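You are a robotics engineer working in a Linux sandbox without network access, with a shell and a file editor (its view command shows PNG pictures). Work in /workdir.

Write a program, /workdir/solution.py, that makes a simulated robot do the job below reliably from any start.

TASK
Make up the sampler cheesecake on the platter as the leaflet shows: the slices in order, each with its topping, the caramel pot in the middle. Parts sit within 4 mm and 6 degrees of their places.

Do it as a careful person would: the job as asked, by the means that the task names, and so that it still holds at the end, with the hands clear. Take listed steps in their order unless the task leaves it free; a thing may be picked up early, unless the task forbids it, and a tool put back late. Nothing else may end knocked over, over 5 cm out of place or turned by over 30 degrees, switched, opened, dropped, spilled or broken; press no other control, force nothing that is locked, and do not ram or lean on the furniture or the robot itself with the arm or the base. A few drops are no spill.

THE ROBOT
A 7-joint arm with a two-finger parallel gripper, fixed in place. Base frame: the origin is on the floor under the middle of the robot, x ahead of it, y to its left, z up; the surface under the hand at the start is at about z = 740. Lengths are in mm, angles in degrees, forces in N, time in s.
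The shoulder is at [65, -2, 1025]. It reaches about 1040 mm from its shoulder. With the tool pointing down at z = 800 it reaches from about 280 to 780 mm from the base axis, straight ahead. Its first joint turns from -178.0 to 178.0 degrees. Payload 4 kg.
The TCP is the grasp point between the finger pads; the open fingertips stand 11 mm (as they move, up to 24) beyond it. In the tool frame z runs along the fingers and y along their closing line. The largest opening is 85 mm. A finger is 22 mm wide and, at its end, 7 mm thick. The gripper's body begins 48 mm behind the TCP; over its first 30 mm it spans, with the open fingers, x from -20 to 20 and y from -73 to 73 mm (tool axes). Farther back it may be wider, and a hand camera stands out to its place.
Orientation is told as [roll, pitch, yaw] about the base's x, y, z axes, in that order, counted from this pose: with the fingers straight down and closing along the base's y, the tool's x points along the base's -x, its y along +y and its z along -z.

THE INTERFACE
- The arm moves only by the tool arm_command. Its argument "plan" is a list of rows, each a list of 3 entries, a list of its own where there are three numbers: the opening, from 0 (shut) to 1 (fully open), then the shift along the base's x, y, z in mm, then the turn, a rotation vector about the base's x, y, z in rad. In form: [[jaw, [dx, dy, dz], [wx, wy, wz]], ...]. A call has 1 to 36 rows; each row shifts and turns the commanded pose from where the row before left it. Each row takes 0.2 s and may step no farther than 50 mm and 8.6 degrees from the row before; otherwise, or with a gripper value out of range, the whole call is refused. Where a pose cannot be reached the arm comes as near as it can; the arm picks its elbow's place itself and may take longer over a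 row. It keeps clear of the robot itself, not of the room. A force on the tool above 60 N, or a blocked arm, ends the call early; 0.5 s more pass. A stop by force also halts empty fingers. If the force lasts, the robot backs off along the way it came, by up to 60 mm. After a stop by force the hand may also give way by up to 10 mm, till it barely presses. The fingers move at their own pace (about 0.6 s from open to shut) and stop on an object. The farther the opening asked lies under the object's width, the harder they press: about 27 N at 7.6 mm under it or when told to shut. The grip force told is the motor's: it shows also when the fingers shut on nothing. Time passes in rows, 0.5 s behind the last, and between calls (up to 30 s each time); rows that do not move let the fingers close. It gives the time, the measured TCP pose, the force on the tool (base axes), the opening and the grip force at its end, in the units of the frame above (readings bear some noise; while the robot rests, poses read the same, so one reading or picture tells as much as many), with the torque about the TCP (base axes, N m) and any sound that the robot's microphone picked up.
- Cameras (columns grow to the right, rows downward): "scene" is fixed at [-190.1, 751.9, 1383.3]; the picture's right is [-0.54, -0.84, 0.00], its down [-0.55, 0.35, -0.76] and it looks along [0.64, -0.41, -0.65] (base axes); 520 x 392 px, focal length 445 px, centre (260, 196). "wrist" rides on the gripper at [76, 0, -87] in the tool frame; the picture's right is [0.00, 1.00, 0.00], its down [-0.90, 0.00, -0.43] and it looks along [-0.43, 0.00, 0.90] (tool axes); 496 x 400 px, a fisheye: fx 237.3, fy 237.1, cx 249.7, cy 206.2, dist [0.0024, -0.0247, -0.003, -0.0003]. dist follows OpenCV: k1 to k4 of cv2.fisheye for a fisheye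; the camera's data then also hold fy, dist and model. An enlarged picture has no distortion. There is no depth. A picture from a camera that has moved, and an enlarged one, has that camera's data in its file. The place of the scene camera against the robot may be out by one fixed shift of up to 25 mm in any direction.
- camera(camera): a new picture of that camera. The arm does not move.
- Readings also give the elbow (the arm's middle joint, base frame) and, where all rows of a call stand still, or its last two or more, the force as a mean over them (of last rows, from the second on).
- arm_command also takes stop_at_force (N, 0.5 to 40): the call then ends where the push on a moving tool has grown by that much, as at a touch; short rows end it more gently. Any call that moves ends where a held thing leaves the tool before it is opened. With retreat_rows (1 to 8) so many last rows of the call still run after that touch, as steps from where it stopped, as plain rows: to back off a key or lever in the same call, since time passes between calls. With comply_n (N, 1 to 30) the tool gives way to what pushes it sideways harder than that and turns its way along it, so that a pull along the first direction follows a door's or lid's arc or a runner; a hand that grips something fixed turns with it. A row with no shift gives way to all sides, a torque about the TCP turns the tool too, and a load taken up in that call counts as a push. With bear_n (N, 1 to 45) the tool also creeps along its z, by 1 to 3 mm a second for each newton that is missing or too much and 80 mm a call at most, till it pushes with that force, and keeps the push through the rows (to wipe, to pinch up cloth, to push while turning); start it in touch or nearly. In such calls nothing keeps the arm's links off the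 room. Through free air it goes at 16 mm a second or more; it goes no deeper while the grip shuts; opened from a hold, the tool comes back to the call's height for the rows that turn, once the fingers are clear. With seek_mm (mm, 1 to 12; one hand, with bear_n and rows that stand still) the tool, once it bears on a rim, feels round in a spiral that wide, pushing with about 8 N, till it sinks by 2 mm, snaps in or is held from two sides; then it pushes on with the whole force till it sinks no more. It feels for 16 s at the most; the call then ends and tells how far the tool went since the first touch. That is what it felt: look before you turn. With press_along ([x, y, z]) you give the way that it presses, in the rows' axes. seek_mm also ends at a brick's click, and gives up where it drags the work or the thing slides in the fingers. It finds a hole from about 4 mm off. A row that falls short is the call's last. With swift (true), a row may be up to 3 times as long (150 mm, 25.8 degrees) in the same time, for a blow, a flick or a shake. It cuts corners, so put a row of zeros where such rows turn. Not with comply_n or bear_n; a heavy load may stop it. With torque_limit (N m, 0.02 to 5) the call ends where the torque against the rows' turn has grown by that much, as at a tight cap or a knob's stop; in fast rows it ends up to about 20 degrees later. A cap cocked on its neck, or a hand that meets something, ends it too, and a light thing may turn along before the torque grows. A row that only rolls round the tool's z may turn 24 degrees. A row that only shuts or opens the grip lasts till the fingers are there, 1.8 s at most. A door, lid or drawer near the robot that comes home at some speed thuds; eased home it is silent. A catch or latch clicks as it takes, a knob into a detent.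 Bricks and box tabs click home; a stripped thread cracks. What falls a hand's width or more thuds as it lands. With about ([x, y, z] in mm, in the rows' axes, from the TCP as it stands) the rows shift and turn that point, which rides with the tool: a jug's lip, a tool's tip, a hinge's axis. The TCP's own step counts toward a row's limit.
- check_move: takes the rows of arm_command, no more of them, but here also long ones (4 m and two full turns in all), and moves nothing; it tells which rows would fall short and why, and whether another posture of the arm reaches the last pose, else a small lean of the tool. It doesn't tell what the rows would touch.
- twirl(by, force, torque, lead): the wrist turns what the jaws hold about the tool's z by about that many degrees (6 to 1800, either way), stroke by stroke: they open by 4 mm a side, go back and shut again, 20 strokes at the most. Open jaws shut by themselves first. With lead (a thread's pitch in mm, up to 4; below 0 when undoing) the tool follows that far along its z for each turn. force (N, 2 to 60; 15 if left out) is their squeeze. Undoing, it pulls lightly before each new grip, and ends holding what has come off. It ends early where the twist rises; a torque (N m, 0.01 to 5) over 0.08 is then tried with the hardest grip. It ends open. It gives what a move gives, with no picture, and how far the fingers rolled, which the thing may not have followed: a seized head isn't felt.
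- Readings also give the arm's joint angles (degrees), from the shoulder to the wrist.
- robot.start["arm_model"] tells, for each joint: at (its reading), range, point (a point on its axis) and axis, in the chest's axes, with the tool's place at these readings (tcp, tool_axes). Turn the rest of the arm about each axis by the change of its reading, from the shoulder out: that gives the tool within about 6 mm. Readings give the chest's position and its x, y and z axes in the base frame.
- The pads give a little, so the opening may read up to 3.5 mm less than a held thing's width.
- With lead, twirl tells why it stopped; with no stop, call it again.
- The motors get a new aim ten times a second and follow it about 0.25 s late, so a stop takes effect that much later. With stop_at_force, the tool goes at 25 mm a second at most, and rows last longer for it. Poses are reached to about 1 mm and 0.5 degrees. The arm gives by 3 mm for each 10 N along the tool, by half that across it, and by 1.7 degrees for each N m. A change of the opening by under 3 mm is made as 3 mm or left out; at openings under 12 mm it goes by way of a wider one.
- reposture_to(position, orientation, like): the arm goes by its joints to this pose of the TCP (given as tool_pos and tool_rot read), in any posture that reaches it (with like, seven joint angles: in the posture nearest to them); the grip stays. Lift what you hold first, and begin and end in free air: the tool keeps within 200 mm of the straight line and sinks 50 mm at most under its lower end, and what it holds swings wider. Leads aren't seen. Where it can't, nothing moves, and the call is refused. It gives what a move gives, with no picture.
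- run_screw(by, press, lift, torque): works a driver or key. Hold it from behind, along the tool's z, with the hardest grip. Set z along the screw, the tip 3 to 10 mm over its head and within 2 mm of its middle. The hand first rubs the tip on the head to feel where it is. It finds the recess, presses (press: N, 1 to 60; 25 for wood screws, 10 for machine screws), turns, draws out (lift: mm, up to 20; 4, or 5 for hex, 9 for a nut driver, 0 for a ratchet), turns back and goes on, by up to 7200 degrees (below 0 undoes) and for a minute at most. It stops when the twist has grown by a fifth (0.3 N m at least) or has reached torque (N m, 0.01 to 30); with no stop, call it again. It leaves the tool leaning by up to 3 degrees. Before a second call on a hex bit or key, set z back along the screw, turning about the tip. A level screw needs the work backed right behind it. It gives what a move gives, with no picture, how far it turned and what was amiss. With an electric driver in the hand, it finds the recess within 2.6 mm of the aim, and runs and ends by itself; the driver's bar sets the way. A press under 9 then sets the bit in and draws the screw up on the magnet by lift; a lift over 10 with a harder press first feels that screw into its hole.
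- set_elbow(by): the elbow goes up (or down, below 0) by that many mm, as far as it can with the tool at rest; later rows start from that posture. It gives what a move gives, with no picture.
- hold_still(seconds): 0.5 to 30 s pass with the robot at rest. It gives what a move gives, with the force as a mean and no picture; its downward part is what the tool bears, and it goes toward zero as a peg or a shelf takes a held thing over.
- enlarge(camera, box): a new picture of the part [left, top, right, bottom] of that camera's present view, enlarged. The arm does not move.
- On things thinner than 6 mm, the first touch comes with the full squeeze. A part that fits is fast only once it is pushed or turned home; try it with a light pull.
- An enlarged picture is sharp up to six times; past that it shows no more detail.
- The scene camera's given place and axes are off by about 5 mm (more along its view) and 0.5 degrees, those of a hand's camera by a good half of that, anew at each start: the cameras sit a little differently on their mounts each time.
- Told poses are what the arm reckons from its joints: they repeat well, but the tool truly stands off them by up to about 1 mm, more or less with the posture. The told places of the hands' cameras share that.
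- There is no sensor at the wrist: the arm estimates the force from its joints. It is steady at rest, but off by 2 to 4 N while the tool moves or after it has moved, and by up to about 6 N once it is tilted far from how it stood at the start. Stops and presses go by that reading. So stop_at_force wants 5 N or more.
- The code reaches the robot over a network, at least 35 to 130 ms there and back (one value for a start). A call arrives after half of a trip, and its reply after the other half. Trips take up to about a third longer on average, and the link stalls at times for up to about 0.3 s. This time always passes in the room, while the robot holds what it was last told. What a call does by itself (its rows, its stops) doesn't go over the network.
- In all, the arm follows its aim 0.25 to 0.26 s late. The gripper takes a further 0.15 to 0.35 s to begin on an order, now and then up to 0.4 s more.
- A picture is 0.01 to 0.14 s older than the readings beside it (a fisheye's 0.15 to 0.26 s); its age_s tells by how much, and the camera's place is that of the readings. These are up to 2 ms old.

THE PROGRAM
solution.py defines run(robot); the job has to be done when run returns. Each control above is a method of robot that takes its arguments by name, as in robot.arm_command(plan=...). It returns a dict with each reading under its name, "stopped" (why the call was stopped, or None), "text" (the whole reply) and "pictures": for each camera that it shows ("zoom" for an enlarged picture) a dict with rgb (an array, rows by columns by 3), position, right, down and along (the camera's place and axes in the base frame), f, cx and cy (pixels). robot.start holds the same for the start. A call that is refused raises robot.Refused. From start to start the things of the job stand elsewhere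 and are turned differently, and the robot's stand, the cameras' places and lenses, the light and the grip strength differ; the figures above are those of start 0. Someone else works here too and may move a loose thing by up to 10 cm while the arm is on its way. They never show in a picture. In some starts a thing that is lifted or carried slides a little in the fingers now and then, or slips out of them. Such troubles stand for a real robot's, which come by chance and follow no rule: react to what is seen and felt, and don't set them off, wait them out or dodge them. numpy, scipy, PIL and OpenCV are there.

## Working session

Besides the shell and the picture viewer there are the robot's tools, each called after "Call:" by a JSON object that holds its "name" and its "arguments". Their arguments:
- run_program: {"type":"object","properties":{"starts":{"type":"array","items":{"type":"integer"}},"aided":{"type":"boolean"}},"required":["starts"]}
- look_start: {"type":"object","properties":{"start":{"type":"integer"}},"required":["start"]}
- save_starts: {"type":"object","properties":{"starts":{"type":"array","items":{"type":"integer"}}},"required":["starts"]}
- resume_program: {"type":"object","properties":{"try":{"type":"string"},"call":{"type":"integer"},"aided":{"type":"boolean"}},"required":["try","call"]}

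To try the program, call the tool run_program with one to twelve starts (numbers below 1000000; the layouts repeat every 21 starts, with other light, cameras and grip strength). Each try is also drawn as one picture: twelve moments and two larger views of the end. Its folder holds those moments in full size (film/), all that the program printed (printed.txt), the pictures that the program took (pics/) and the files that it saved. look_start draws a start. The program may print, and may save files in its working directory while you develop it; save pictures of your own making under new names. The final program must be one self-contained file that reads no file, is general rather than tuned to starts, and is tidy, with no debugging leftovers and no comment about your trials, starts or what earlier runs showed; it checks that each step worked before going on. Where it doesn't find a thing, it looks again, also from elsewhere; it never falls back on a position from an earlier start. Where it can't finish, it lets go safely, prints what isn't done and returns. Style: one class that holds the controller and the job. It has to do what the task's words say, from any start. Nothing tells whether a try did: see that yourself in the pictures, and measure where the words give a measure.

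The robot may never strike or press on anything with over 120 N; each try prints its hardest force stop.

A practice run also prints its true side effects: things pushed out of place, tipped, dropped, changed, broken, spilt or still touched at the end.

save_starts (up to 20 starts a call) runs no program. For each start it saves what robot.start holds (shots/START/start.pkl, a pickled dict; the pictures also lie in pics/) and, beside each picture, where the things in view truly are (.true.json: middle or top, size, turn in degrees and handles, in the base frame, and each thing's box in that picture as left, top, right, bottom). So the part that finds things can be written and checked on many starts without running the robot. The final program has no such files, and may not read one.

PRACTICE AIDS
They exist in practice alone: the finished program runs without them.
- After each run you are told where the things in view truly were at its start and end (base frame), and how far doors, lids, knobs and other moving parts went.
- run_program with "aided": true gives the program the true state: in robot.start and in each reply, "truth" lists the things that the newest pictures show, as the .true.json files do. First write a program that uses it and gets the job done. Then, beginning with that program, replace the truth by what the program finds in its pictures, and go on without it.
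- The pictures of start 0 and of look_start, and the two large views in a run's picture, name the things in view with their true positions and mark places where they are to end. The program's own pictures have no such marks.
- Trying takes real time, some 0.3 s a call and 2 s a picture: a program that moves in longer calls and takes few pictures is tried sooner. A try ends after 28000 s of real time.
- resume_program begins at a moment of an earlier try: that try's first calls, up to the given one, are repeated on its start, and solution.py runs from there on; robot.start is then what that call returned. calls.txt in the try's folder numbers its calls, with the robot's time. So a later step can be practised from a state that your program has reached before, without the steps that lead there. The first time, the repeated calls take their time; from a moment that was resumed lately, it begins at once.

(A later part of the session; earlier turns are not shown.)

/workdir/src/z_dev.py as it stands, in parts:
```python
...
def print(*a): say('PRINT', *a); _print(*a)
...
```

Call:
{"name": "run_program", "arguments": {"starts": [409,410,411,412,413,414,415,416], "aided": true}}

```text
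start 409: the program ran to its end; ended at 1384 s after 693 calls; force stops 0; side effects: none; picture: runs/035_start409/film.png
truly, at the start (base frame, mm): ribbed platter middle [546.0, 307.0, 748.0], turned -45.0 degrees; strawberry cheesecake slice middle [372.0, 410.0, 771.0], turned 20.0 degrees; lemon cheesecake slice middle [212.0, 411.0, 771.0], turned -5.0 degrees; chocolate cheesecake slice middle [437.0, 655.0, 768.0], turned 69.0 degrees; blackberry cheesecake slice middle [447.0, 469.0, 771.0], turned -41.0 degrees; strawberry cheesecake slice middle [337.0, 558.0, 771.0], turned -141.0 degrees; lemon cheesecake slice middle [520.0, 517.0, 771.0], turned -90.0 degrees; chocolate cheesecake slice middle [314.0, 301.0, 771.0], turned -139.0 degrees; blackberry cheesecake slice middle [294.0, 479.0, 771.0], turned 135.0 degrees; strawberry middle [765.0, 139.0, 763.0], turned 93.0 degrees; meringue middle [755.0, 32.0, 750.0], turned -132.0 degrees; truffle middle [516.0, 130.0, 751.0], turned 114.0 degrees; blackberry middle [631.0, 2.0, 761.0], turned -20.0 degrees; strawberry middle [611.0, 156.0, 763.0], turned -169.0 degrees; meringue middle [696.0, -45.0, 753.0], turned 172.0 degrees; caramel pot middle [675.0, 220.0, 775.0], turned 55.0 degrees
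truly, at the end (base frame, mm): ribbed platter middle [546.0, 307.0, 748.0], turned -45.0 degrees; strawberry cheesecake slice middle [586.0, 268.0, 773.0], turned -45.0 degrees; lemon cheesecake slice middle [491.0, 307.0, 773.0], turned 179.0 degrees; chocolate cheesecake slice middle [585.0, 346.0, 773.0], turned 45.0 degrees; blackberry cheesecake slice middle [546.0, 361.0, 773.0], turned 90.0 degrees; strawberry cheesecake slice middle [508.0, 346.0, 773.0], turned 136.0 degrees; lemon cheesecake slice middle [601.0, 307.0, 773.0], turned 0.0 degrees; chocolate cheesecake slice middle [507.0, 268.0, 773.0], turned -135.0 degrees; blackberry cheesecake slice middle [547.0, 252.0, 773.0], turned -90.0 degrees; strawberry middle [504.0, 350.0, 801.0], turned 111.0 degrees; meringue middle [486.0, 307.0, 801.0], turned 74.0 degrees; truffle middle [503.0, 264.0, 799.0], turned -176.0 degrees; blackberry middle [548.0, 247.0, 799.0], turned 2.0 degrees; strawberry middle [590.0, 265.0, 801.0], turned -173.0 degrees; meringue middle [605.0, 307.0, 801.0], turned 171.0 degrees; truffle middle [589.0, 349.0, 799.0], turned 141.0 degrees
Looking again, as something stands in the way of the chocolate slice.
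The cheesecake is made up.
seated 17 pictures 238 real 1207s cpu 190s

start 410: the program ran to its end; ended at 1199 s after 652 calls; force stops 0; side effects: none; picture: runs/035_start410/film.png
truly, at the start (base frame, mm): ribbed platter middle [529.0, 412.0, 748.0], turned 136.0 degrees; strawberry cheesecake slice middle [356.0, 504.0, 771.0], turned -134.0 degrees; lemon cheesecake slice middle [185.0, 471.0, 771.0], turned -144.0 degrees; chocolate cheesecake slice middle [382.0, 638.0, 771.0], turned 135.0 degrees; blackberry cheesecake slice middle [314.0, 702.0, 761.0], turned 166.0 degrees; strawberry cheesecake slice middle [320.0, 576.0, 771.0], turned 135.0 degrees; lemon cheesecake slice middle [227.0, 628.0, 761.0], turned -104.0 degrees; chocolate cheesecake slice middle [202.0, 368.0, 766.0], turned 103.0 degrees; blackberry cheesecake slice middle [258.0, 514.0, 771.0], turned 135.0 degrees; strawberry middle [751.0, 96.0, 753.0], turned -87.0 degrees; truffle middle [477.0, 71.0, 750.0], turned 132.0 degrees; blackberry middle [472.0, 171.0, 750.0], turned 97.0 degrees; strawberry middle [636.0, 246.0, 763.0], turned 100.0 degrees; truffle middle [753.0, 237.0, 761.0], turned -156.0 degrees; blackberry middle [789.0, 175.0, 761.0], turned 124.0 degrees; caramel pot middle [682.0, 318.0, 775.0], turned 6.0 degrees
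truly, at the end (base frame, mm): ribbed platter middle [514.0, 338.0, 748.0], turned 133.0 degrees; strawberry cheesecake slice middle [553.0, 298.0, 773.0], turned -46.0 degrees; lemon cheesecake slice middle [570.0, 337.0, 773.0], turned -1.0 degrees; chocolate cheesecake slice middle [475.0, 300.0, 773.0], turned -136.0 degrees; blackberry cheesecake slice middle [516.0, 392.0, 773.0], turned 88.0 degrees; strawberry cheesecake slice middle [477.0, 378.0, 773.0], turned 134.0 degrees; lemon cheesecake slice middle [460.0, 340.0, 773.0], turned 179.0 degrees; chocolate cheesecake slice middle [555.0, 376.0, 773.0], turned 44.0 degrees; blackberry cheesecake slice middle [513.0, 284.0, 773.0], turned -92.0 degrees; strawberry middle [557.0, 295.0, 801.0], turned -36.0 degrees; meringue middle [456.0, 340.0, 801.0], turned -19.0 degrees; truffle middle [472.0, 297.0, 799.0], turned -130.0 degrees; blackberry middle [517.0, 397.0, 799.0], turned -27.0 degrees; strawberry middle [473.0, 382.0, 801.0], turned 108.0 degrees; meringue middle [575.0, 337.0, 801.0], turned -90.0 degrees; truffle middle [559.0, 378.0, 799.0], turned -132.0 degrees
Looking again, as the platter isn't where it was.
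The cheesecake is made up.
seated 17 pictures 224 real 1115s cpu 152s

start 411: the program ran to its end; ended at 1202 s after 614 calls; force stops 0; side effects: none; picture: runs/035_start411/film.png
truly, at the start (base frame, mm): ribbed platter middle [555.0, 408.0, 748.0], turned 140.0 degrees; strawberry cheesecake slice middle [325.0, 448.0, 771.0], turned 135.0 degrees; lemon cheesecake slice middle [214.0, 445.0, 771.0], turned 104.0 degrees; chocolate cheesecake slice middle [392.0, 703.0, 767.0], turned -148.0 degrees; blackberry cheesecake slice middle [373.0, 526.0, 771.0], turned -30.0 degrees; strawberry cheesecake slice middle [320.0, 576.0, 771.0], turned 135.0 degrees; lemon cheesecake slice middle [448.0, 571.0, 771.0], turned 135.0 degrees; chocolate cheesecake slice middle [284.0, 360.0, 771.0], turned 103.0 degrees; blackberry cheesecake slice middle [258.0, 514.0, 771.0], turned 135.0 degrees; strawberry middle [767.0, 211.0, 763.0], turned -97.0 degrees; meringue middle [643.0, 222.0, 763.0], turned 25.0 degrees; truffle middle [484.0, 188.0, 751.0], turned -56.0 degrees; blackberry middle [681.0, 8.0, 751.0], turned 152.0 degrees; strawberry middle [591.0, 231.0, 763.0], turned -27.0 degrees; meringue middle [585.0, 4.0, 750.0], turned -45.0 degrees; truffle middle [730.0, 123.0, 761.0], turned 169.0 degrees
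truly, at the end (base frame, mm): ribbed platter middle [555.0, 408.0, 748.0], turned 140.0 degrees; strawberry cheesecake slice middle [598.0, 373.0, 773.0], turned -40.0 degrees; lemon cheesecake slice middle [611.0, 413.0, 773.0], turned 6.0 degrees; chocolate cheesecake slice middle [590.0, 450.0, 773.0], turned 51.0 degrees; blackberry cheesecake slice middle [550.0, 462.0, 773.0], turned 95.0 degrees; strawberry cheesecake slice middle [513.0, 443.0, 773.0], turned 141.0 degrees; lemon cheesecake slice middle [500.0, 403.0, 773.0], turned -175.0 degrees; chocolate cheesecake slice middle [521.0, 366.0, 773.0], turned -129.0 degrees; blackberry cheesecake slice middle [561.0, 353.0, 773.0], turned -84.0 degrees; strawberry middle [509.0, 446.0, 801.0], turned -57.0 degrees; meringue middle [616.0, 414.0, 801.0], turned 27.0 degrees; truffle middle [518.0, 363.0, 799.0], turned 5.0 degrees; blackberry middle [562.0, 349.0, 799.0], turned 175.0 degrees; strawberry middle [602.0, 369.0, 801.0], turned -2.0 degrees; meringue middle [494.0, 403.0, 801.0], turned -16.0 degrees; truffle middle [595.0, 454.0, 799.0], turned 141.0 degrees
The cheesecake is made up.
seated 17 pictures 211 real 1143s cpu 165s

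start 412: the program ran to its end; ended at 1163 s after 582 calls; force stops 0; side effects: none; picture: runs/035_start412/film.png
truly, at the start (base frame, mm): ribbed platter middle [501.0, 424.0, 748.0], turned -42.0 degrees; strawberry cheesecake slice middle [327.0, 514.0, 771.0], turned 135.0 degrees; lemon cheesecake slice middle [183.0, 547.0, 771.0], turned 44.0 degrees; chocolate cheesecake slice middle [347.0, 729.0, 771.0], turned -123.0 degrees; blackberry cheesecake slice middle [389.0, 576.0, 771.0], turned 135.0 degrees; strawberry cheesecake slice middle [297.0, 658.0, 771.0], turned 76.0 degrees; lemon cheesecake slice middle [469.0, 607.0, 771.0], turned -25.0 degrees; chocolate cheesecake slice middle [284.0, 427.0, 771.0], turned -166.0 degrees; blackberry cheesecake slice middle [260.0, 580.0, 771.0], turned 135.0 degrees; meringue middle [705.0, 119.0, 748.0], turned 20.0 degrees; truffle middle [577.0, 101.0, 751.0], turned 144.0 degrees; blackberry middle [695.0, 40.0, 751.0], turned 44.0 degrees; strawberry middle [731.0, 240.0, 763.0], turned -33.0 degrees; meringue middle [470.0, 229.0, 753.0], turned 48.0 degrees; truffle middle [763.0, 163.0, 751.0], turned -121.0 degrees; blackberry middle [728.0, 124.0, 751.0], turned -42.0 degrees
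truly, at the end (base frame, mm): ribbed platter middle [501.0, 424.0, 748.0], turned -42.0 degrees; strawberry cheesecake slice middle [542.0, 387.0, 773.0], turned -43.0 degrees; lemon cheesecake slice middle [446.0, 422.0, 773.0], turned -177.0 degrees; chocolate cheesecake slice middle [538.0, 464.0, 773.0], turned 48.0 degrees; blackberry cheesecake slice middle [504.0, 369.0, 773.0], turned -88.0 degrees; strawberry cheesecake slice middle [460.0, 461.0, 773.0], turned 138.0 degrees; lemon cheesecake slice middle [556.0, 426.0, 773.0], turned 2.0 degrees; chocolate cheesecake slice middle [465.0, 384.0, 773.0], turned -133.0 degrees; blackberry cheesecake slice middle [499.0, 479.0, 773.0], turned 92.0 degrees; strawberry middle [457.0, 463.0, 801.0], turned 146.0 degrees; meringue middle [442.0, 422.0, 801.0], turned -56.0 degrees; truffle middle [540.0, 467.0, 799.0], turned 142.0 degrees; blackberry middle [504.0, 363.0, 799.0], turned 34.0 degrees; strawberry middle [545.0, 382.0, 801.0], turned -36.0 degrees; meringue middle [561.0, 426.0, 801.0], turned 110.0 degrees; truffle middle [461.0, 381.0, 799.0], turned -59.0 degrees
The cheesecake is made up.
seated 17 pictures 203 real 1031s cpu 146s

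start 413: the program ran to its end; ended at 1099 s after 576 calls; force stops 0; side effects: none; picture: runs/035_start413/film.png
truly, at the start (base frame, mm): ribbed platter middle [484.0, 395.0, 748.0], turned -47.0 degrees; strawberry cheesecake slice middle [157.0, 597.0, 765.0], turned 13.0 degrees; lemon cheesecake slice middle [197.0, 523.0, 771.0], turned 135.0 degrees; chocolate cheesecake slice middle [371.0, 760.0, 771.0], turned 106.0 degrees; blackberry cheesecake slice middle [399.0, 557.0, 771.0], turned 123.0 degrees; strawberry cheesecake slice middle [285.0, 678.0, 771.0], turned -44.0 degrees; lemon cheesecake slice middle [313.0, 513.0, 771.0], turned -55.0 degrees; chocolate cheesecake slice middle [246.0, 439.0, 771.0], turned 103.0 degrees; blackberry cheesecake slice middle [258.0, 585.0, 771.0], turned 135.0 degrees; strawberry middle [598.0, 307.0, 763.0], turned -110.0 degrees; meringue middle [734.0, 232.0, 763.0], turned 25.0 degrees; truffle middle [455.0, 223.0, 751.0], turned -6.0 degrees; blackberry middle [610.0, 51.0, 750.0], turned 159.0 degrees; strawberry middle [731.0, 341.0, 763.0], turned -153.0 degrees; meringue middle [554.0, 143.0, 763.0], turned 84.0 degrees; truffle middle [694.0, 110.0, 751.0], turned 38.0 degrees
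truly, at the end (base frame, mm): ribbed platter middle [484.0, 395.0, 748.0], turned -47.0 degrees; strawberry cheesecake slice middle [522.0, 356.0, 773.0], turned -47.0 degrees; lemon cheesecake slice middle [539.0, 394.0, 773.0], turned -2.0 degrees; chocolate cheesecake slice middle [523.0, 432.0, 773.0], turned 44.0 degrees; blackberry cheesecake slice middle [483.0, 341.0, 773.0], turned -91.0 degrees; strawberry cheesecake slice middle [447.0, 435.0, 773.0], turned 134.0 degrees; lemon cheesecake slice middle [429.0, 397.0, 773.0], turned 178.0 degrees; chocolate cheesecake slice middle [444.0, 357.0, 773.0], turned -136.0 degrees; blackberry cheesecake slice middle [485.0, 450.0, 773.0], turned 89.0 degrees; strawberry middle [525.0, 352.0, 801.0], turned -91.0 degrees; meringue middle [544.0, 393.0, 801.0], turned 38.0 degrees; truffle middle [527.0, 434.0, 799.0], turned 26.0 degrees; blackberry middle [485.0, 455.0, 799.0], turned -142.0 degrees; strawberry middle [443.0, 439.0, 801.0], turned -137.0 degrees; meringue middle [424.0, 397.0, 801.0], turned 108.0 degrees; truffle middle [441.0, 354.0, 799.0], turned 73.0 degrees
Looking again, as the blackberry slice isn't where it was.
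The cheesecake is made up.
seated 17 pictures 212 real 1028s cpu 147s

start 414: the program ran to its end; ended at 1235 s after 627 calls; force stops 0; side effects: none; picture: runs/035_start414/film.png
truly, at the start (base frame, mm): ribbed platter middle [484.0, 486.0, 748.0], turned -46.0 degrees; strawberry cheesecake slice middle [306.0, 526.0, 771.0], turned 134.0 degrees; lemon cheesecake slice middle [151.0, 531.0, 771.0], turned -1.0 degrees; chocolate cheesecake slice middle [385.0, 751.0, 771.0], turned -94.0 degrees; blackberry cheesecake slice middle [368.0, 587.0, 771.0], turned 59.0 degrees; strawberry cheesecake slice middle [253.0, 713.0, 771.0], turned 90.0 degrees; lemon cheesecake slice middle [156.0, 663.0, 765.0], turned -40.0 degrees; chocolate cheesecake slice middle [199.0, 444.0, 767.0], turned 15.0 degrees; blackberry cheesecake slice middle [225.0, 619.0, 771.0], turned 134.0 degrees; strawberry middle [643.0, 351.0, 763.0], turned 163.0 degrees; meringue middle [694.0, 260.0, 763.0], turned 137.0 degrees; truffle middle [439.0, 274.0, 751.0], turned 8.0 degrees; blackberry middle [524.0, 209.0, 761.0], turned 7.0 degrees; strawberry middle [696.0, 198.0, 753.0], turned -55.0 degrees; meringue middle [579.0, 90.0, 753.0], turned 26.0 degrees; truffle middle [738.0, 229.0, 750.0], turned -116.0 degrees
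truly, at the end (base frame, mm): ribbed platter middle [484.0, 486.0, 748.0], turned -46.0 degrees; strawberry cheesecake slice middle [445.0, 526.0, 773.0], turned 134.0 degrees; lemon cheesecake slice middle [428.0, 487.0, 773.0], turned 178.0 degrees; chocolate cheesecake slice middle [523.0, 523.0, 773.0], turned 43.0 degrees; blackberry cheesecake slice middle [485.0, 540.0, 773.0], turned 88.0 degrees; strawberry cheesecake slice middle [522.0, 445.0, 773.0], turned -47.0 degrees; lemon cheesecake slice middle [538.0, 485.0, 773.0], turned -2.0 degrees; chocolate cheesecake slice middle [444.0, 448.0, 773.0], turned -136.0 degrees; blackberry cheesecake slice middle [482.0, 431.0, 773.0], turned -91.0 degrees; strawberry middle [441.0, 529.0, 801.0], turned -180.0 degrees; meringue middle [544.0, 485.0, 801.0], turned 161.0 degrees; truffle middle [441.0, 445.0, 799.0], turned 106.0 degrees; blackberry middle [486.0, 545.0, 799.0], turned 36.0 degrees; strawberry middle [526.0, 441.0, 801.0], turned 38.0 degrees; meringue middle [424.0, 487.0, 801.0], turned 39.0 degrees; truffle middle [527.0, 526.0, 799.0], turned -67.0 degrees
Looking again, as the caramel pot isn't where it was.
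The cheesecake is made up.
seated 17 pictures 221 real 1126s cpu 173s

start 415: the program ran to its end; ended at 1297 s after 649 calls; force stops 0; side effects: none; picture: runs/035_start415/film.png
truly, at the start (base frame, mm): ribbed platter middle [463.0, 322.0, 748.0], turned -45.0 degrees; strawberry cheesecake slice middle [353.0, 419.0, 771.0], turned -168.0 degrees; lemon cheesecake slice middle [145.0, 407.0, 771.0], turned 66.0 degrees; chocolate cheesecake slice middle [333.0, 642.0, 771.0], turned 28.0 degrees; blackberry cheesecake slice middle [165.0, 547.0, 761.0], turned -44.0 degrees; strawberry cheesecake slice middle [263.0, 562.0, 771.0], turned -66.0 degrees; lemon cheesecake slice middle [386.0, 527.0, 771.0], turned 69.0 degrees; chocolate cheesecake slice middle [195.0, 334.0, 771.0], turned 105.0 degrees; blackberry cheesecake slice middle [223.0, 479.0, 771.0], turned 135.0 degrees; strawberry middle [689.0, 28.0, 750.0], turned -14.0 degrees; meringue middle [607.0, 161.0, 763.0], turned -10.0 degrees; truffle middle [457.0, 102.0, 761.0], turned -93.0 degrees; blackberry middle [540.0, -11.0, 751.0], turned 176.0 degrees; strawberry middle [713.0, 201.0, 763.0], turned -75.0 degrees; meringue middle [463.0, 160.0, 750.0], turned -135.0 degrees; truffle middle [648.0, 279.0, 761.0], turned -157.0 degrees
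truly, at the end (base frame, mm): ribbed platter middle [463.0, 322.0, 748.0], turned -45.0 degrees; strawberry cheesecake slice middle [502.0, 283.0, 773.0], turned -45.0 degrees; lemon cheesecake slice middle [408.0, 322.0, 773.0], turned -179.0 degrees; chocolate cheesecake slice middle [502.0, 361.0, 773.0], turned 45.0 degrees; blackberry cheesecake slice middle [464.0, 377.0, 773.0], turned 90.0 degrees; strawberry cheesecake slice middle [424.0, 361.0, 773.0], turned 135.0 degrees; lemon cheesecake slice middle [518.0, 321.0, 773.0], turned 0.0 degrees; chocolate cheesecake slice middle [424.0, 283.0, 773.0], turned -134.0 degrees; blackberry cheesecake slice middle [464.0, 267.0, 773.0], turned -90.0 degrees; strawberry middle [505.0, 279.0, 801.0], turned 111.0 degrees; meringue middle [523.0, 321.0, 801.0], turned 13.0 degrees; truffle middle [507.0, 364.0, 799.0], turned -64.0 degrees; blackberry middle [464.0, 383.0, 799.0], turned 179.0 degrees; strawberry middle [419.0, 363.0, 801.0], turned -52.0 degrees; meringue middle [403.0, 322.0, 801.0], turned 125.0 degrees; truffle middle [421.0, 280.0, 799.0], turned -155.0 degrees
Looking again, as the arm stopped: stopped in row 13: the held thing left the tool; the commanded pose is now the measured one.
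The cheesecake is made up.
seated 17 pictures 229 real 1208s cpu 184s

start 416: the program ran to its end; ended at 1022 s after 523 calls; force stops 0; side effects: none; picture: runs/035_start416/film.png
truly, at the start (base frame, mm): ribbed platter middle [518.0, 309.0, 748.0], turned 125.0 degrees; strawberry cheesecake slice middle [481.0, 542.0, 771.0], turned 39.0 degrees; lemon cheesecake slice middle [236.0, 417.0, 771.0], turned 136.0 degrees; chocolate cheesecake slice middle [417.0, 606.0, 771.0], turned 136.0 degrees; blackberry cheesecake slice middle [424.0, 478.0, 771.0], turned 136.0 degrees; strawberry cheesecake slice middle [368.0, 551.0, 771.0], turned 131.0 degrees; lemon cheesecake slice middle [346.0, 663.0, 761.0], turned -7.0 degrees; chocolate cheesecake slice middle [305.0, 328.0, 771.0], turned -174.0 degrees; blackberry cheesecake slice middle [316.0, 457.0, 771.0], turned 130.0 degrees; strawberry middle [748.0, 119.0, 763.0], turned 6.0 degrees; meringue middle [798.0, 93.0, 753.0], turned 54.0 degrees; truffle middle [519.0, 28.0, 750.0], turned 4.0 degrees; blackberry middle [502.0, 129.0, 751.0], turned 23.0 degrees; strawberry middle [731.0, 28.0, 753.0], turned -149.0 degrees; meringue middle [703.0, -21.0, 753.0], turned 175.0 degrees; truffle middle [701.0, 258.0, 761.0], turned -154.0 degrees
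truly, at the end (base frame, mm): ribbed platter middle [518.0, 309.0, 748.0], turned 125.0 degrees; strawberry cheesecake slice middle [551.0, 264.0, 773.0], turned -54.0 degrees; lemon cheesecake slice middle [464.0, 319.0, 773.0], turned 171.0 degrees; chocolate cheesecake slice middle [563.0, 341.0, 773.0], turned 36.0 degrees; blackberry cheesecake slice middle [508.0, 255.0, 773.0], turned -100.0 degrees; strawberry cheesecake slice middle [486.0, 354.0, 773.0], turned 126.0 degrees; lemon cheesecake slice middle [573.0, 300.0, 773.0], turned -9.0 degrees; chocolate cheesecake slice middle [473.0, 277.0, 773.0], turned -144.0 degrees; blackberry cheesecake slice middle [528.0, 363.0, 773.0], turned 81.0 degrees; strawberry middle [483.0, 358.0, 801.0], turned 42.0 degrees; meringue middle [458.0, 319.0, 801.0], turned 99.0 degrees; truffle middle [470.0, 275.0, 799.0], turned 130.0 degrees; blackberry middle [507.0, 250.0, 799.0], turned 74.0 degrees; strawberry middle [554.0, 260.0, 801.0], turned -68.0 degrees; meringue middle [577.0, 299.0, 801.0], turned -131.0 degrees; truffle middle [566.0, 344.0, 799.0], turned -144.0 degrees
The cheesecake is made up.
seated 17 pictures 186 real 907s cpu 122s
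```

```bash
cd /workdir && python3 chk.py 035; grep -h "landing True" runs/035*/events.txt | sed 's/.*landing True//' | sort | uniq -c | sort -rn | head -12; echo; grep -h "landing False" runs/035*/events.txt | sed 's/.*landing False//' | sort | uniq -c | sort -k2 | tail -12; grep -B5 -A1 "row 13" runs/035_start415/events.txt | cut -c1-170 | head -12; grep -A22 "PRINT Looking" runs/035_start415/events.txt | grep -v SEATED | cut -c1-150
```

```text
035_start409 OK 15 [2. 1. 0.] [] aside 5 spikes [] [t514] PRINT Looking again, as something stands in the way of the choc
035_start410 OK 16 [2.3 1.  0. ] [] aside 2 spikes [] [t328]    NOT SEATED; [t347] platter isn't where it was.
035_start411 OK 15 [1.9 1.  0. ] [] aside 5 spikes [(177, 48.1, 23.7)] 
035_start412 OK 15 [2. 1. 0.] [] aside 3 spikes [] 
035_start413 OK 15 [2.1 1.  0. ] [] aside 1 spikes [] [t545] blackberry slice isn't where it was
035_start414 OK 15 [1.9 1.  0. ] [] aside 4 spikes [] [t671] caramel pot isn't where it was.
035_start415 OK 15 [2.1 1.  0. ] [] aside 3 spikes [] [t616] arm stopped: stopped in row 13: the; [t750]    NOT SEATED
035_start416 OK 15 [1.6 1.  0. ] [] aside 1 spikes [] 
     21  [0. 0. 0. 0.]
      1  [0. 0. 1. 0.]

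      1  [ 0.  0. 23.  0.]
      1  [ 0.  0. 24.  0.]
      1  [ 0.  3. 31.  0.]
      1  [ 2.  0. 12.  0.]
    120  [0. 0. 0. 0.]
     14  [0. 0. 1. 0.]
      8  [0. 0. 2. 0.]
      2  [0. 0. 3. 0.]
      4  [0. 0. 4. 0.]
      2  [0. 0. 7. 0.]
      2  [0. 0. 8. 0.]
      1  [0. 2. 1. 0.]
[315 p115 t602]    landing False [0. 0. 0. 0.]
[317 p116 t606]    confirm blackberry slice [ 0.1 -0.1] -0.1 a=0.69 d=[-0.1 -0.8 -0.3] tilt 0/0 dyaw -0.1
[319 p117 t609]    confirm blackberry slice [0.6 0.1] -0.1 a=0.68 d=[ 0.5 -0.7 -0.3] tilt 0/0 dyaw -0.2
[320 p117 t611]    grip 50.0 ['48.7:49.6/3.0']
[321 p117 t613]    goal seat polar [483.1 326.5] lean 0
[322 p117 t616] STOP stopped in row 13: the held thing left the tool; the commanded pose is now the measured one [0.0, 0.6, -2.0] 49.6 2.9
[322 p117 t616] go_if_clear RAISED the arm stopped: stopped in row 13: the held thing left the tool; the commanded pose is now the measured one 
[322 p117 t616] PRINT Looking again, as the arm stopped: stopped in row 13: the held thing left the tool; the commanded pose is now the measured one.
[331 p121 t630] platter [462.4 321.3 740. ] d=[-0.6 -0.7  0.5] tilt 0/0 dyaw 0.0
[322 p117 t616] PRINT Looking again, as the arm stopped: stopped in row 13: the held thing left the tool; the commanded pose is now the measured one.
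[331 p121 t630] platter [462.4 321.3 740. ] d=[-0.6 -0.7  0.5] tilt 0/0 dyaw 0.0
[357 p133 t670] inspect meringue [464.8 156.  742.8] tilt 89 z 740.0 0.79 d=[-1.3 -0.8  0.7] tilt 89/90 
[357 p133 t670] survey 9 right -44.9 wall 489
[357 p133 t670]    goal seat polar [483.  326.5] lean 0
[361 p134 t681]    in hand SLID a=0.39 49.6 2.0 d=[-0.7 -0.3 -0.3] tilt 0/1 dyaw -0.2
[361 p134 t681]    goal seat polar [481.9 326.4] lean 1
[363 p135 t683]    in hand  a=0.69 49.6 1.7 d=[-1.2 -0.9 -0.3] tilt 0/1 dyaw 0.3
[364 p136 t683]    confirm platter [-0.1  0. ] 0.0 a=0.84 d=[-0.7 -0.7  0.5] tilt 0/0 dyaw 0.0
[371 p137 t697] hold caramel pot slant 0 pos [ 0.   0.  58.6] polar [656.6 177.8] lean 0
[375 p138 t714]    confirm caramel pot [0.8 0.1] 0.0 a=0.71 no truth
[375 p138 t714]    landing False [0. 0. 0. 0.]
[377 p139 t718]    confirm caramel pot [ 0.1 -0.1] 0.0 a=0.72 no truth
[379 p140 t721]    confirm caramel pot [-0.2  0.1] 0.0 a=0.75 no truth
[380 p140 t722]    grip 55.0 ['50.0:54.8/20.1']
```

```bash
cd /workdir && grep -B7 -A3 "^\[17[89] \|^\[18[01] .*grip" runs/035_start411/events.txt | cut -c1-170 | head -16; python3 - <<'E'
for l in open('runs/035_start411/trace.txt'):
    t=eval(l)
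    if 172<=t[0]<=181: print(t)
E
grep -B7 -A12 "NOT SEATED" runs/035_start415/events.txt | cut -c1-150; for r in 027 028 029 031 032 033 034; do python3 chk.py $r | grep -o "^[0-9_a-z]* .*spikes \[(.*)\]" | sed 's/OK.*spikes//'; done
```

```text
[170 p72 t297] inspect strawberry [768.2 213.4 749.4] tilt 0 z 750.0 0.80 d=[0.4 1.3 0.5] tilt 0/0 
[170 p72 t297] survey 17 right -45.0 wall 487
[170 p72 t297] hold strawberry slice slant 18 pos [ 7.1 -0.  33. ] polar [524.3 165.5] lean 18
[172 p73 t306]    confirm strawberry slice [-0.4 -0.5] -0.0 a=0.74 d=[-0.8  0.3 -0.3] tilt 0/0 dyaw -0.1
[172 p73 t306]    landing False [0. 0. 0. 0.]
[174 p74 t309]    confirm strawberry slice [0.5 0.1] -0.2 a=0.71 d=[-0.4  0.4 -0.3] tilt 0/0 dyaw -0.3
[176 p75 t313]    confirm strawberry slice [0.1 0.3] -0.3 a=0.63 d=[-0.2  0.7 -0.3] tilt 0/0 dyaw -0.7
[181 p75 t320]    grip 50.0 ['48.7:48.1/23.7', '49.2:49.9/1.0', '48.9:49.7/2.4']
[182 p75 t322]    goal seat polar [651.7  16. ] lean 18
[186 p76 t331]    in hand  a=0.73 49.7 2.2 d=[-0.5  1.   0.6] tilt 0/0 dyaw -0.6
[187 p77 t331]    confirm platter [ 0.1 -0. ] 0.0 a=0.66 d=[0.4 1.  0.5] tilt 0/0 dyaw 0.5
(173, 309.3, [327.7, 451.1, 818.5], [-0.2, -17.9, -135.0], [60.7, 54.7, 8.2, 65.0, -10.1, 78.6, -6.4], [1.2, 0.6, -2.2], 58.0, 0.1, 13)
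(175, 313.1, [327.0, 451.0, 783.3], [0.4, -18.0, -135.6], [60.9, 57.5, 8.1, 66.1, -10.2, 74.9, -6.7], [0.2, -0.4, -3.1], 58.5, 0.1, 16)
(177, 314.6, [327.0, 451.2, 783.8], [0.4, -18.0, -135.6], [60.9, 57.5, 8.1, 66.1, -10.2, 74.9, -6.8], [-0.2, -0.7, -1.2], 48.1, 23.7, 2)
(178, 316.0, [327.1, 451.2, 782.8], [0.3, -18.1, -135.5], [60.8, 57.6, 8.0, 65.9, -10.2, 75.0, -6.6], [0.9, -0.2, -2.6], 54.1, 0.0, 2)
(179, 317.4, [327.1, 451.2, 782.9], [0.2, -18.1, -135.5], [60.8, 57.6, 8.0, 65.9, -10.2, 75.0, -6.6], [1.0, -0.1, -2.4], 49.9, 1.0, 2)
(180, 318.5, [327.1, 451.2, 782.9], [0.2, -18.1, -135.5], [60.8, 57.6, 8.0, 65.9, -10.2, 75.0, -6.6], [1.0, -0.1, -2.6], 53.6, 0.1, 2)
(181, 319.7, [327.1, 451.2, 783.0], [0.2, -18.1, -135.5], [60.8, 57.6, 8.0, 65.9, -10.2, 75.0, -6.6], [0.9, -0.1, -2.5], 49.7, 2.4, 2)
[379 p140 t721]    confirm caramel pot [-0.2  0.1] 0.0 a=0.75 no truth
[380 p140 t722]    grip 55.0 ['50.0:54.8/20.1']
[381 p140 t724]    goal seat polar [515.  141.3] lean 0
[383 p141 t728]    in hand  a=0.80 54.8 20.0 no truth
[384 p142 t728]    confirm platter [ 0.1 -0.3] 0.0 a=0.88 d=[-0.6 -0.9  0.5] tilt 0/0 dyaw 0.0
[391 p143 t742]    not shown caramel pot 1 0.41
[397 p146 t750] inspect caramel pot [462.2 320.9 752. ] tilt 0 z 752.0 0.87 no truth
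[397 p146 t750]    NOT SEATED
[397 p146 t750] hold caramel pot slant 0 pos [ 0.  -0.  58.6] polar [516.  186.7] lean 0
[399 p147 t763]    confirm caramel pot [0.5 0. ] 0.0 a=0.83 no truth
[399 p147 t763]    landing False [0. 0. 0. 0.]
[401 p148 t768]    confirm caramel pot [-0.1  0.3] 0.0 a=0.84 no truth
[403 p149 t770]    confirm caramel pot [ 0.2 -0.1] 0.0 a=0.81 no truth
[404 p149 t772]    grip 55.0 ['50.0:54.8/19.2']
[405 p149 t774]    goal seat polar [515.1 141.7] lean 0
[407 p150 t777]    in hand SLID a=0.79 54.8 19.3 no truth
[407 p150 t777]    goal seat polar [515.3 141.8] lean 1
[409 p151 t779]    in hand  a=0.78 54.8 19.4 no truth
[410 p152 t779]    confirm platter [-0.   0.1] 0.0 a=0.87 d=[-0.6 -0.8  0.5] tilt 0/0 dyaw 0.0
[416 p153 t791]    SEATED caramel pot a=0.84 no truth [0.2 0.  0. ] 
```

```bash
cd /workdir && python3 - <<'E'
import glob,re,numpy as np,collections
A=[]
for f in sorted(glob.glob('runs/0[23]*/events.txt')):
    last=None
    for e in open(f):
        m=re.search(r'\] hold (.*?) slant (\d+)',e)
        if m: last=(m[1],int(m[2]))
        m=re.search(r'grip ([\d.]+) \[(.*)\]',e)
        if m and last and 'pot' not in last[0]:
            for k,g in enumerate(re.findall(r'([\d.]+):([\d.]+)/([\d.]+)',m[2])):
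                A.append((f[5:8],'slice' if 'slice' in last[0] else last[0],last[1],k,float(m[1]),*map(float,g),f))
print(len(A))
for a in A:
    if a[7]>6: print(a)
S=[a for a in A if a[1]=='slice' and a[0]>='024']
d=collections.defaultdict(list)
for a in S: d[(round(a[4]-a[5],1))].append(a[7])
for k in sorted(d): print(k,len(d[k]),np.percentile(d[k],[5,25,50,75,95,100]).round(1))
print(collections.Counter(a[3] for a in S))
E
```

```text
2288
('023', 'meringue', 0, 1, 21.0, 18.8, 19.3, 31.1, 'runs/023_start12/events.txt')
('023', 'meringue', 0, 3, 21.0, 18.8, 20.0, 6.9, 'runs/023_start12/events.txt')
('023', 'blackberry', 0, 2, 21.0, 18.8, 18.1, 33.0, 'runs/023_start22/events.txt')
('023', 'slice', 174, 0, 50.0, 48.8, 50.8, 8.4, 'runs/023_start37/events.txt')
('023', 'truffle', 0, 1, 21.0, 19.5, 20.1, 36.2, 'runs/023_start7/events.txt')
('023', 'strawberry', 6, 1, 21.0, 19.5, 20.1, 35.2, 'runs/023_start7/events.txt')
('035', 'slice', 18, 0, 50.0, 48.7, 48.1, 23.7, 'runs/035_start411/events.txt')
0.8 5 [0.2 0.3 0.6 0.6 0.9 1. ]
1.0 8 [0.8 1.  1.9 2.6 2.7 2.7]
1.1 3 [1.7 2.  2.4 2.6 2.7 2.7]
1.2 2 [2.1 2.2 2.2 2.2 2.3 2.3]
1.3 803 [ 1.2  1.7  2.3  2.9  3.6 23.7]
1.4 124 [1.9 2.2 2.6 3.  3.5 3.9]
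1.5 54 [1.  1.9 2.3 2.8 3.4 4.1]
1.6 1 [2. 2. 2. 2. 2. 2.]
1.8 1 [3.9 3.9 3.9 3.9 3.9 3.9]
Counter({0: 672, 1: 291, 2: 30, 3: 8})
```

```bash
cd /workdir && cat src/b_vis.py
```

```text
# ---------------------------------------------------------------- pictures

def make_view(picture, eye, white):
    """A picture as log colours relative to white, with its camera and a mask of the pixels that can be used."""
    log = np.log(cv2.GaussianBlur(picture["rgb"].astype(np.float32), (0, 0), 0.9) + 4) - np.float32(white)
    centre = np.array([picture["cx"], picture["cy"]]) - 0.5
    rows, columns = np.indices(log.shape[:2])
    clear = np.hypot(columns - centre[0], rows - centre[1]) < 1.6 * picture["f"]
    return SimpleNamespace(log=log, colours=colour_masks(cv2.GaussianBlur(log, (0, 0), 1)), clear=np.uint8(clear),
                           f=picture["f"], centre=centre, eye=np.array(eye, float),
                           axes=np.array([picture["right"], picture["down"], picture["along"]], float))


def changed(record, **values):
    return SimpleNamespace(**{**vars(record), **values})


def mounted(view, mount):
    """The view with its camera corrected by the shift and turn of its mount."""
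    return changed(view, eye=view.eye + mount[:3] @ view.axes,
                   axes=Rotation.from_rotvec(mount[3:]).as_matrix().T @ view.axes)


def project(view, points):
    local = (points - view.eye) @ view.axes.T
    return local[..., :2] / np.maximum(local[..., 2:], 1.0) * view.f + view.centre


def sample(view, points, image=None):
    """The picture's values where these points (an array of rows and columns of them) show."""
    at = np.clip(project(view, points), -9, 9999).astype(np.float32)
    if image is None:
        return cv2.remap(view.log, at, None, cv2.INTER_LINEAR, borderMode=cv2.BORDER_REPLICATE)
    return cv2.remap(image, at, None, cv2.INTER_NEAREST)


def blank_out(view, points, margin=1.0):
    """Mark the convex body round these points as hiding what lies behind it."""
    depth = (points - view.eye) @ view.axes[2]
    if depth.min() > 5:
        hull = cv2.convexHull(np.clip(project(view, points), -9999, 9999).round().astype(np.int32))
        cv2.fillConvexPoly(view.clear, hull, 0)
        cv2.polylines(view.clear, [hull], True, 0, int(min(2 * margin * view.f / depth.mean(), 99)) + 1)


def hidden_by(view, others, target):
    """The view without what the other things may hide of the target: their parts in front of it or above it."""
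    view = changed(view, clear=view.clear.copy())
    centre, top = middle(target), placed(target, mesh(target.kind))[:, 2].max()
    for other in others:
        points = placed(other, mesh(other.kind))
        in_front = (level_distance(points, view.eye) < level_distance(centre, view.eye)) & (points[:, 2] > centre[2])
        points = points[in_front | (points[:, 2] > top + 3)]
        if len(points) > 2:
            blank_out(view, points)
    return view


# ---------------------------------------------------------------- fitting shapes to edges

def slice_edges(eye):
    """Points and tangents of the edges of a slice that show from eye, in the slice's frame."""
    plan = slice_plan()
    ahead = np.roll(plan, -1, 0)
    along = unit(ahead - plan)
    facing = np.sum(np.cross(along, UP) * unit(eye - plan - 17 * UP), axis=1)
    above = eye[2] > SLICE_HEIGHT
    parts = []
    for a, b, tangent, front in zip(plan, ahead, along, facing):
        count = int(np.linalg.norm(b - a) / 3)
        line = a + (np.arange(count)[:, None] + 0.5) / count * (b - a)
        for z, shows in ((SLICE_HEIGHT, above or front > 0), (CRUST_HEIGHT, front > 0.3),
                         (0, front > 0.1 or not above)):
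            if shows:
                parts.append((line + z * UP, np.tile(tangent, (count, 1))))
    for corner in plan[facing * np.roll(facing, 1) < 0]:
        if abs(unit(eye - corner)[2]) < 0.95:
            parts.append((corner + np.linspace(4, 31, 8)[:, None] * UP, np.tile(UP, (8, 1))))
    points, tangents = map(np.vstack, zip(*parts))
    if not above:
        return points, tangents
    ray = unit(eye - points)
    at_ring = points + ray * ((RING_HEIGHT - points[:, 2]) / ray[:, 2])[:, None]
    shows = level_distance(at_ring, RING_SEAT) > RING_RADIUS + RING_TUBE + 1
    spokes = circle(1, 0, 24)
    ring, tangent = RING_SEAT * [1, 1, 0] + RING_HEIGHT * UP + RING_RADIUS * spokes, np.cross(UP, spokes)
    tube = RING_TUBE * unit(np.cross(tangent, eye - ring))
    return np.vstack([points[shows], ring + tube, ring - tube]), np.vstack([tangents[shows], tangent, tangent])


def silhouette(kind, eye, count=48):
    """Points and tangents along the outline of a convex thing as seen from eye, in the thing's frame."""
    points = mesh(kind)
    look = unit(points.mean(0) - eye)
    across = unit(np.cross(look, [0.6, 0.8, 0.01]))
    local = (points - eye) @ np.array([across, np.cross(look, across), look]).T
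    flat = (local[:, :2] / local[:, 2:] * 1000).astype(np.float32)
    order = cv2.convexHull(flat, returnPoints=False)[:, 0]
    order = np.r_[order, order[0]]
    run = np.r_[0, np.cumsum(np.linalg.norm(np.diff(flat[order], axis=0), axis=1))]
    at = np.linspace(0, run[-1], 2 * count, endpoint=False)
    loop = np.stack([np.interp(at, run, c) for c in points[order].T], axis=1)
    return loop[::2], unit(loop[1::2] - np.roll(loop[1::2], 1, 0))


def edges(thing, eye):
    """Points on the edges of a thing that show from eye, and the directions across these edges."""
    local_eye = (eye - thing.pos) @ thing.rot
    if thing.kind == "slice":
        points, tangents = slice_edges(local_eye)
    elif thing.kind == "platter":
        points = np.vstack([circle(r, RIM_HEIGHT, 72) for r in (PLATTER_RADIUS, RIM_RADIUS)])
        tangents = unit(np.cross(UP, points))
    else:
        points, tangents = silhouette(thing.kind, local_eye)
        if thing.kind == "pot" and local_eye[2] > 60:
            height, outer = PROFILES["pot"][-1]
            filling = circle(outer - POT_WALL, CARAMEL_HEIGHT, 48)
            filling = filling[filling[:, :2] @ local_eye[:2] < 0]
            rim = np.vstack([circle(outer, height, 48), circle(outer - POT_WALL, height, 48), filling])
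            points, tangents = np.vstack([points, rim]), np.vstack([tangents, unit(np.cross(UP, rim))])
    return placed(thing, points), unit(np.cross(tangents, points - local_eye)) @ thing.rot.T


def find_edges(view, thing, reach):
    """Search across the thing's edges. Gives the points, normals, offsets to the edges found, and their strength."""
    points, normals = edges(thing, view.eye)
    keep = sample(view, points[None], view.clear)[0] > 0
    points, normals = points[keep], normals[keep]
    if not len(points):
        return points, normals, np.zeros(0), np.zeros(0)
    pixel = np.linalg.norm(points.mean(0) - view.eye) / view.f
    step = max(0.7 * pixel, reach / 12, 0.15)
    count = max(int(round(reach / step)), 2)
    offsets = np.arange(-count - 1, count + 2) * step
    lines = points[:, None] + offsets[:, None] * normals[:, None]
    aside = max(pixel, 0.4) * unit(np.cross(normals, points - view.eye))[:, None]
    colours = sum(sample(view, lines + k * aside) for k in (-1, 0, 1)) / 3
    change = colours[:, 2:] - colours[:, :-2]
    strength = np.linalg.norm(change - 0.6 * change.mean(2, keepdims=True), axis=2)
    offsets = offsets[1:-1]
    best = np.argmax(strength * np.exp(-0.5 * (offsets / reach) ** 2), axis=1)
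    rows, inner = np.arange(len(points)), np.clip(best, 1, len(offsets) - 2)
    before, peak, after = (strength[rows, inner + k] for k in (-1, 0, 1))
    between = np.clip(0.5 * (before - after) / np.minimum(before - 2 * peak + after, -1e-6), -1, 1)
    return points, normals, offsets[inner] + step * between, peak / (peak + 0.04)


def edge_equations(view, thing, reach):
    """Weighted equations for a small shift and turn of the thing about its origin that meets the edges found."""
    points, normals, offsets, strength = find_edges(view, thing, reach)
    pixel = np.linalg.norm(thing.pos - view.eye) / view.f
    weights = np.sqrt(strength / (1 + (offsets / (0.5 * reach)) ** 2)) / max(pixel, 0.3)
    return np.c_[normals, np.cross(points - thing.pos, normals)] * weights[:, None], offsets * weights


def fit(thing, views, reaches, free=(0, 1, 2, 3, 4, 5)):
    """Move a thing onto its edges in the views. Free lists what may change: shifts along and turns about x, y, z.

    The arm's errors leave several views a little out of line, so the thing gets a small shift of its own in each.
    """
    free, own = list(free), np.zeros((len(views), 2))
    for reach in reaches:
        rows, offsets = zip(*(edge_equations(view, posed(thing, thing.pos + [*shift, 0], thing.rot), reach)
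                              for view, shift in zip(views, own)))
        rows = np.c_[np.vstack(rows)[:, free], block_diag(*(row[:, :2] for row in rows))]
        stiffness = 4 * reach ** 3 if len(views) > 1 else 1e9
        damping = np.diag(np.r_[np.array([1, 1, 1, 150, 150, 150])[free], np.full(own.size, stiffness)])
        pull = np.r_[np.zeros(len(free)), stiffness * own.ravel()]
        change, step = np.linalg.solve(rows.T @ rows + damping, rows.T @ np.concatenate(offsets) - pull), np.zeros(6)
        step[free], own = change[:len(free)], own + change[len(free):].reshape(-1, 2)
        thing = posed(thing, thing.pos + step[:3], Rotation.from_rotvec(step[3:]).as_matrix() @ thing.rot)
    return thing


def agreement(thing, views):
    """The share of a thing's edges that the views bear out: near 0.7 or more where it truly is."""
    scores, roughness = [], ROUGHNESS.get(thing.kind, 0.6)
    for view in views:
        seen = fit(thing, [view], (2, 1.5, 1), (0, 1)) if len(views) > 1 else thing
        slack = max(roughness, np.linalg.norm(thing.pos - view.eye) / view.f)
        _, _, offsets, strength = find_edges(view, seen, 3 * slack)
        scores.append(strength * np.exp(-0.5 * (offsets / slack) ** 2))
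    scores = np.concatenate(scores)
    return scores.sum() / max(len(scores), 15)
```

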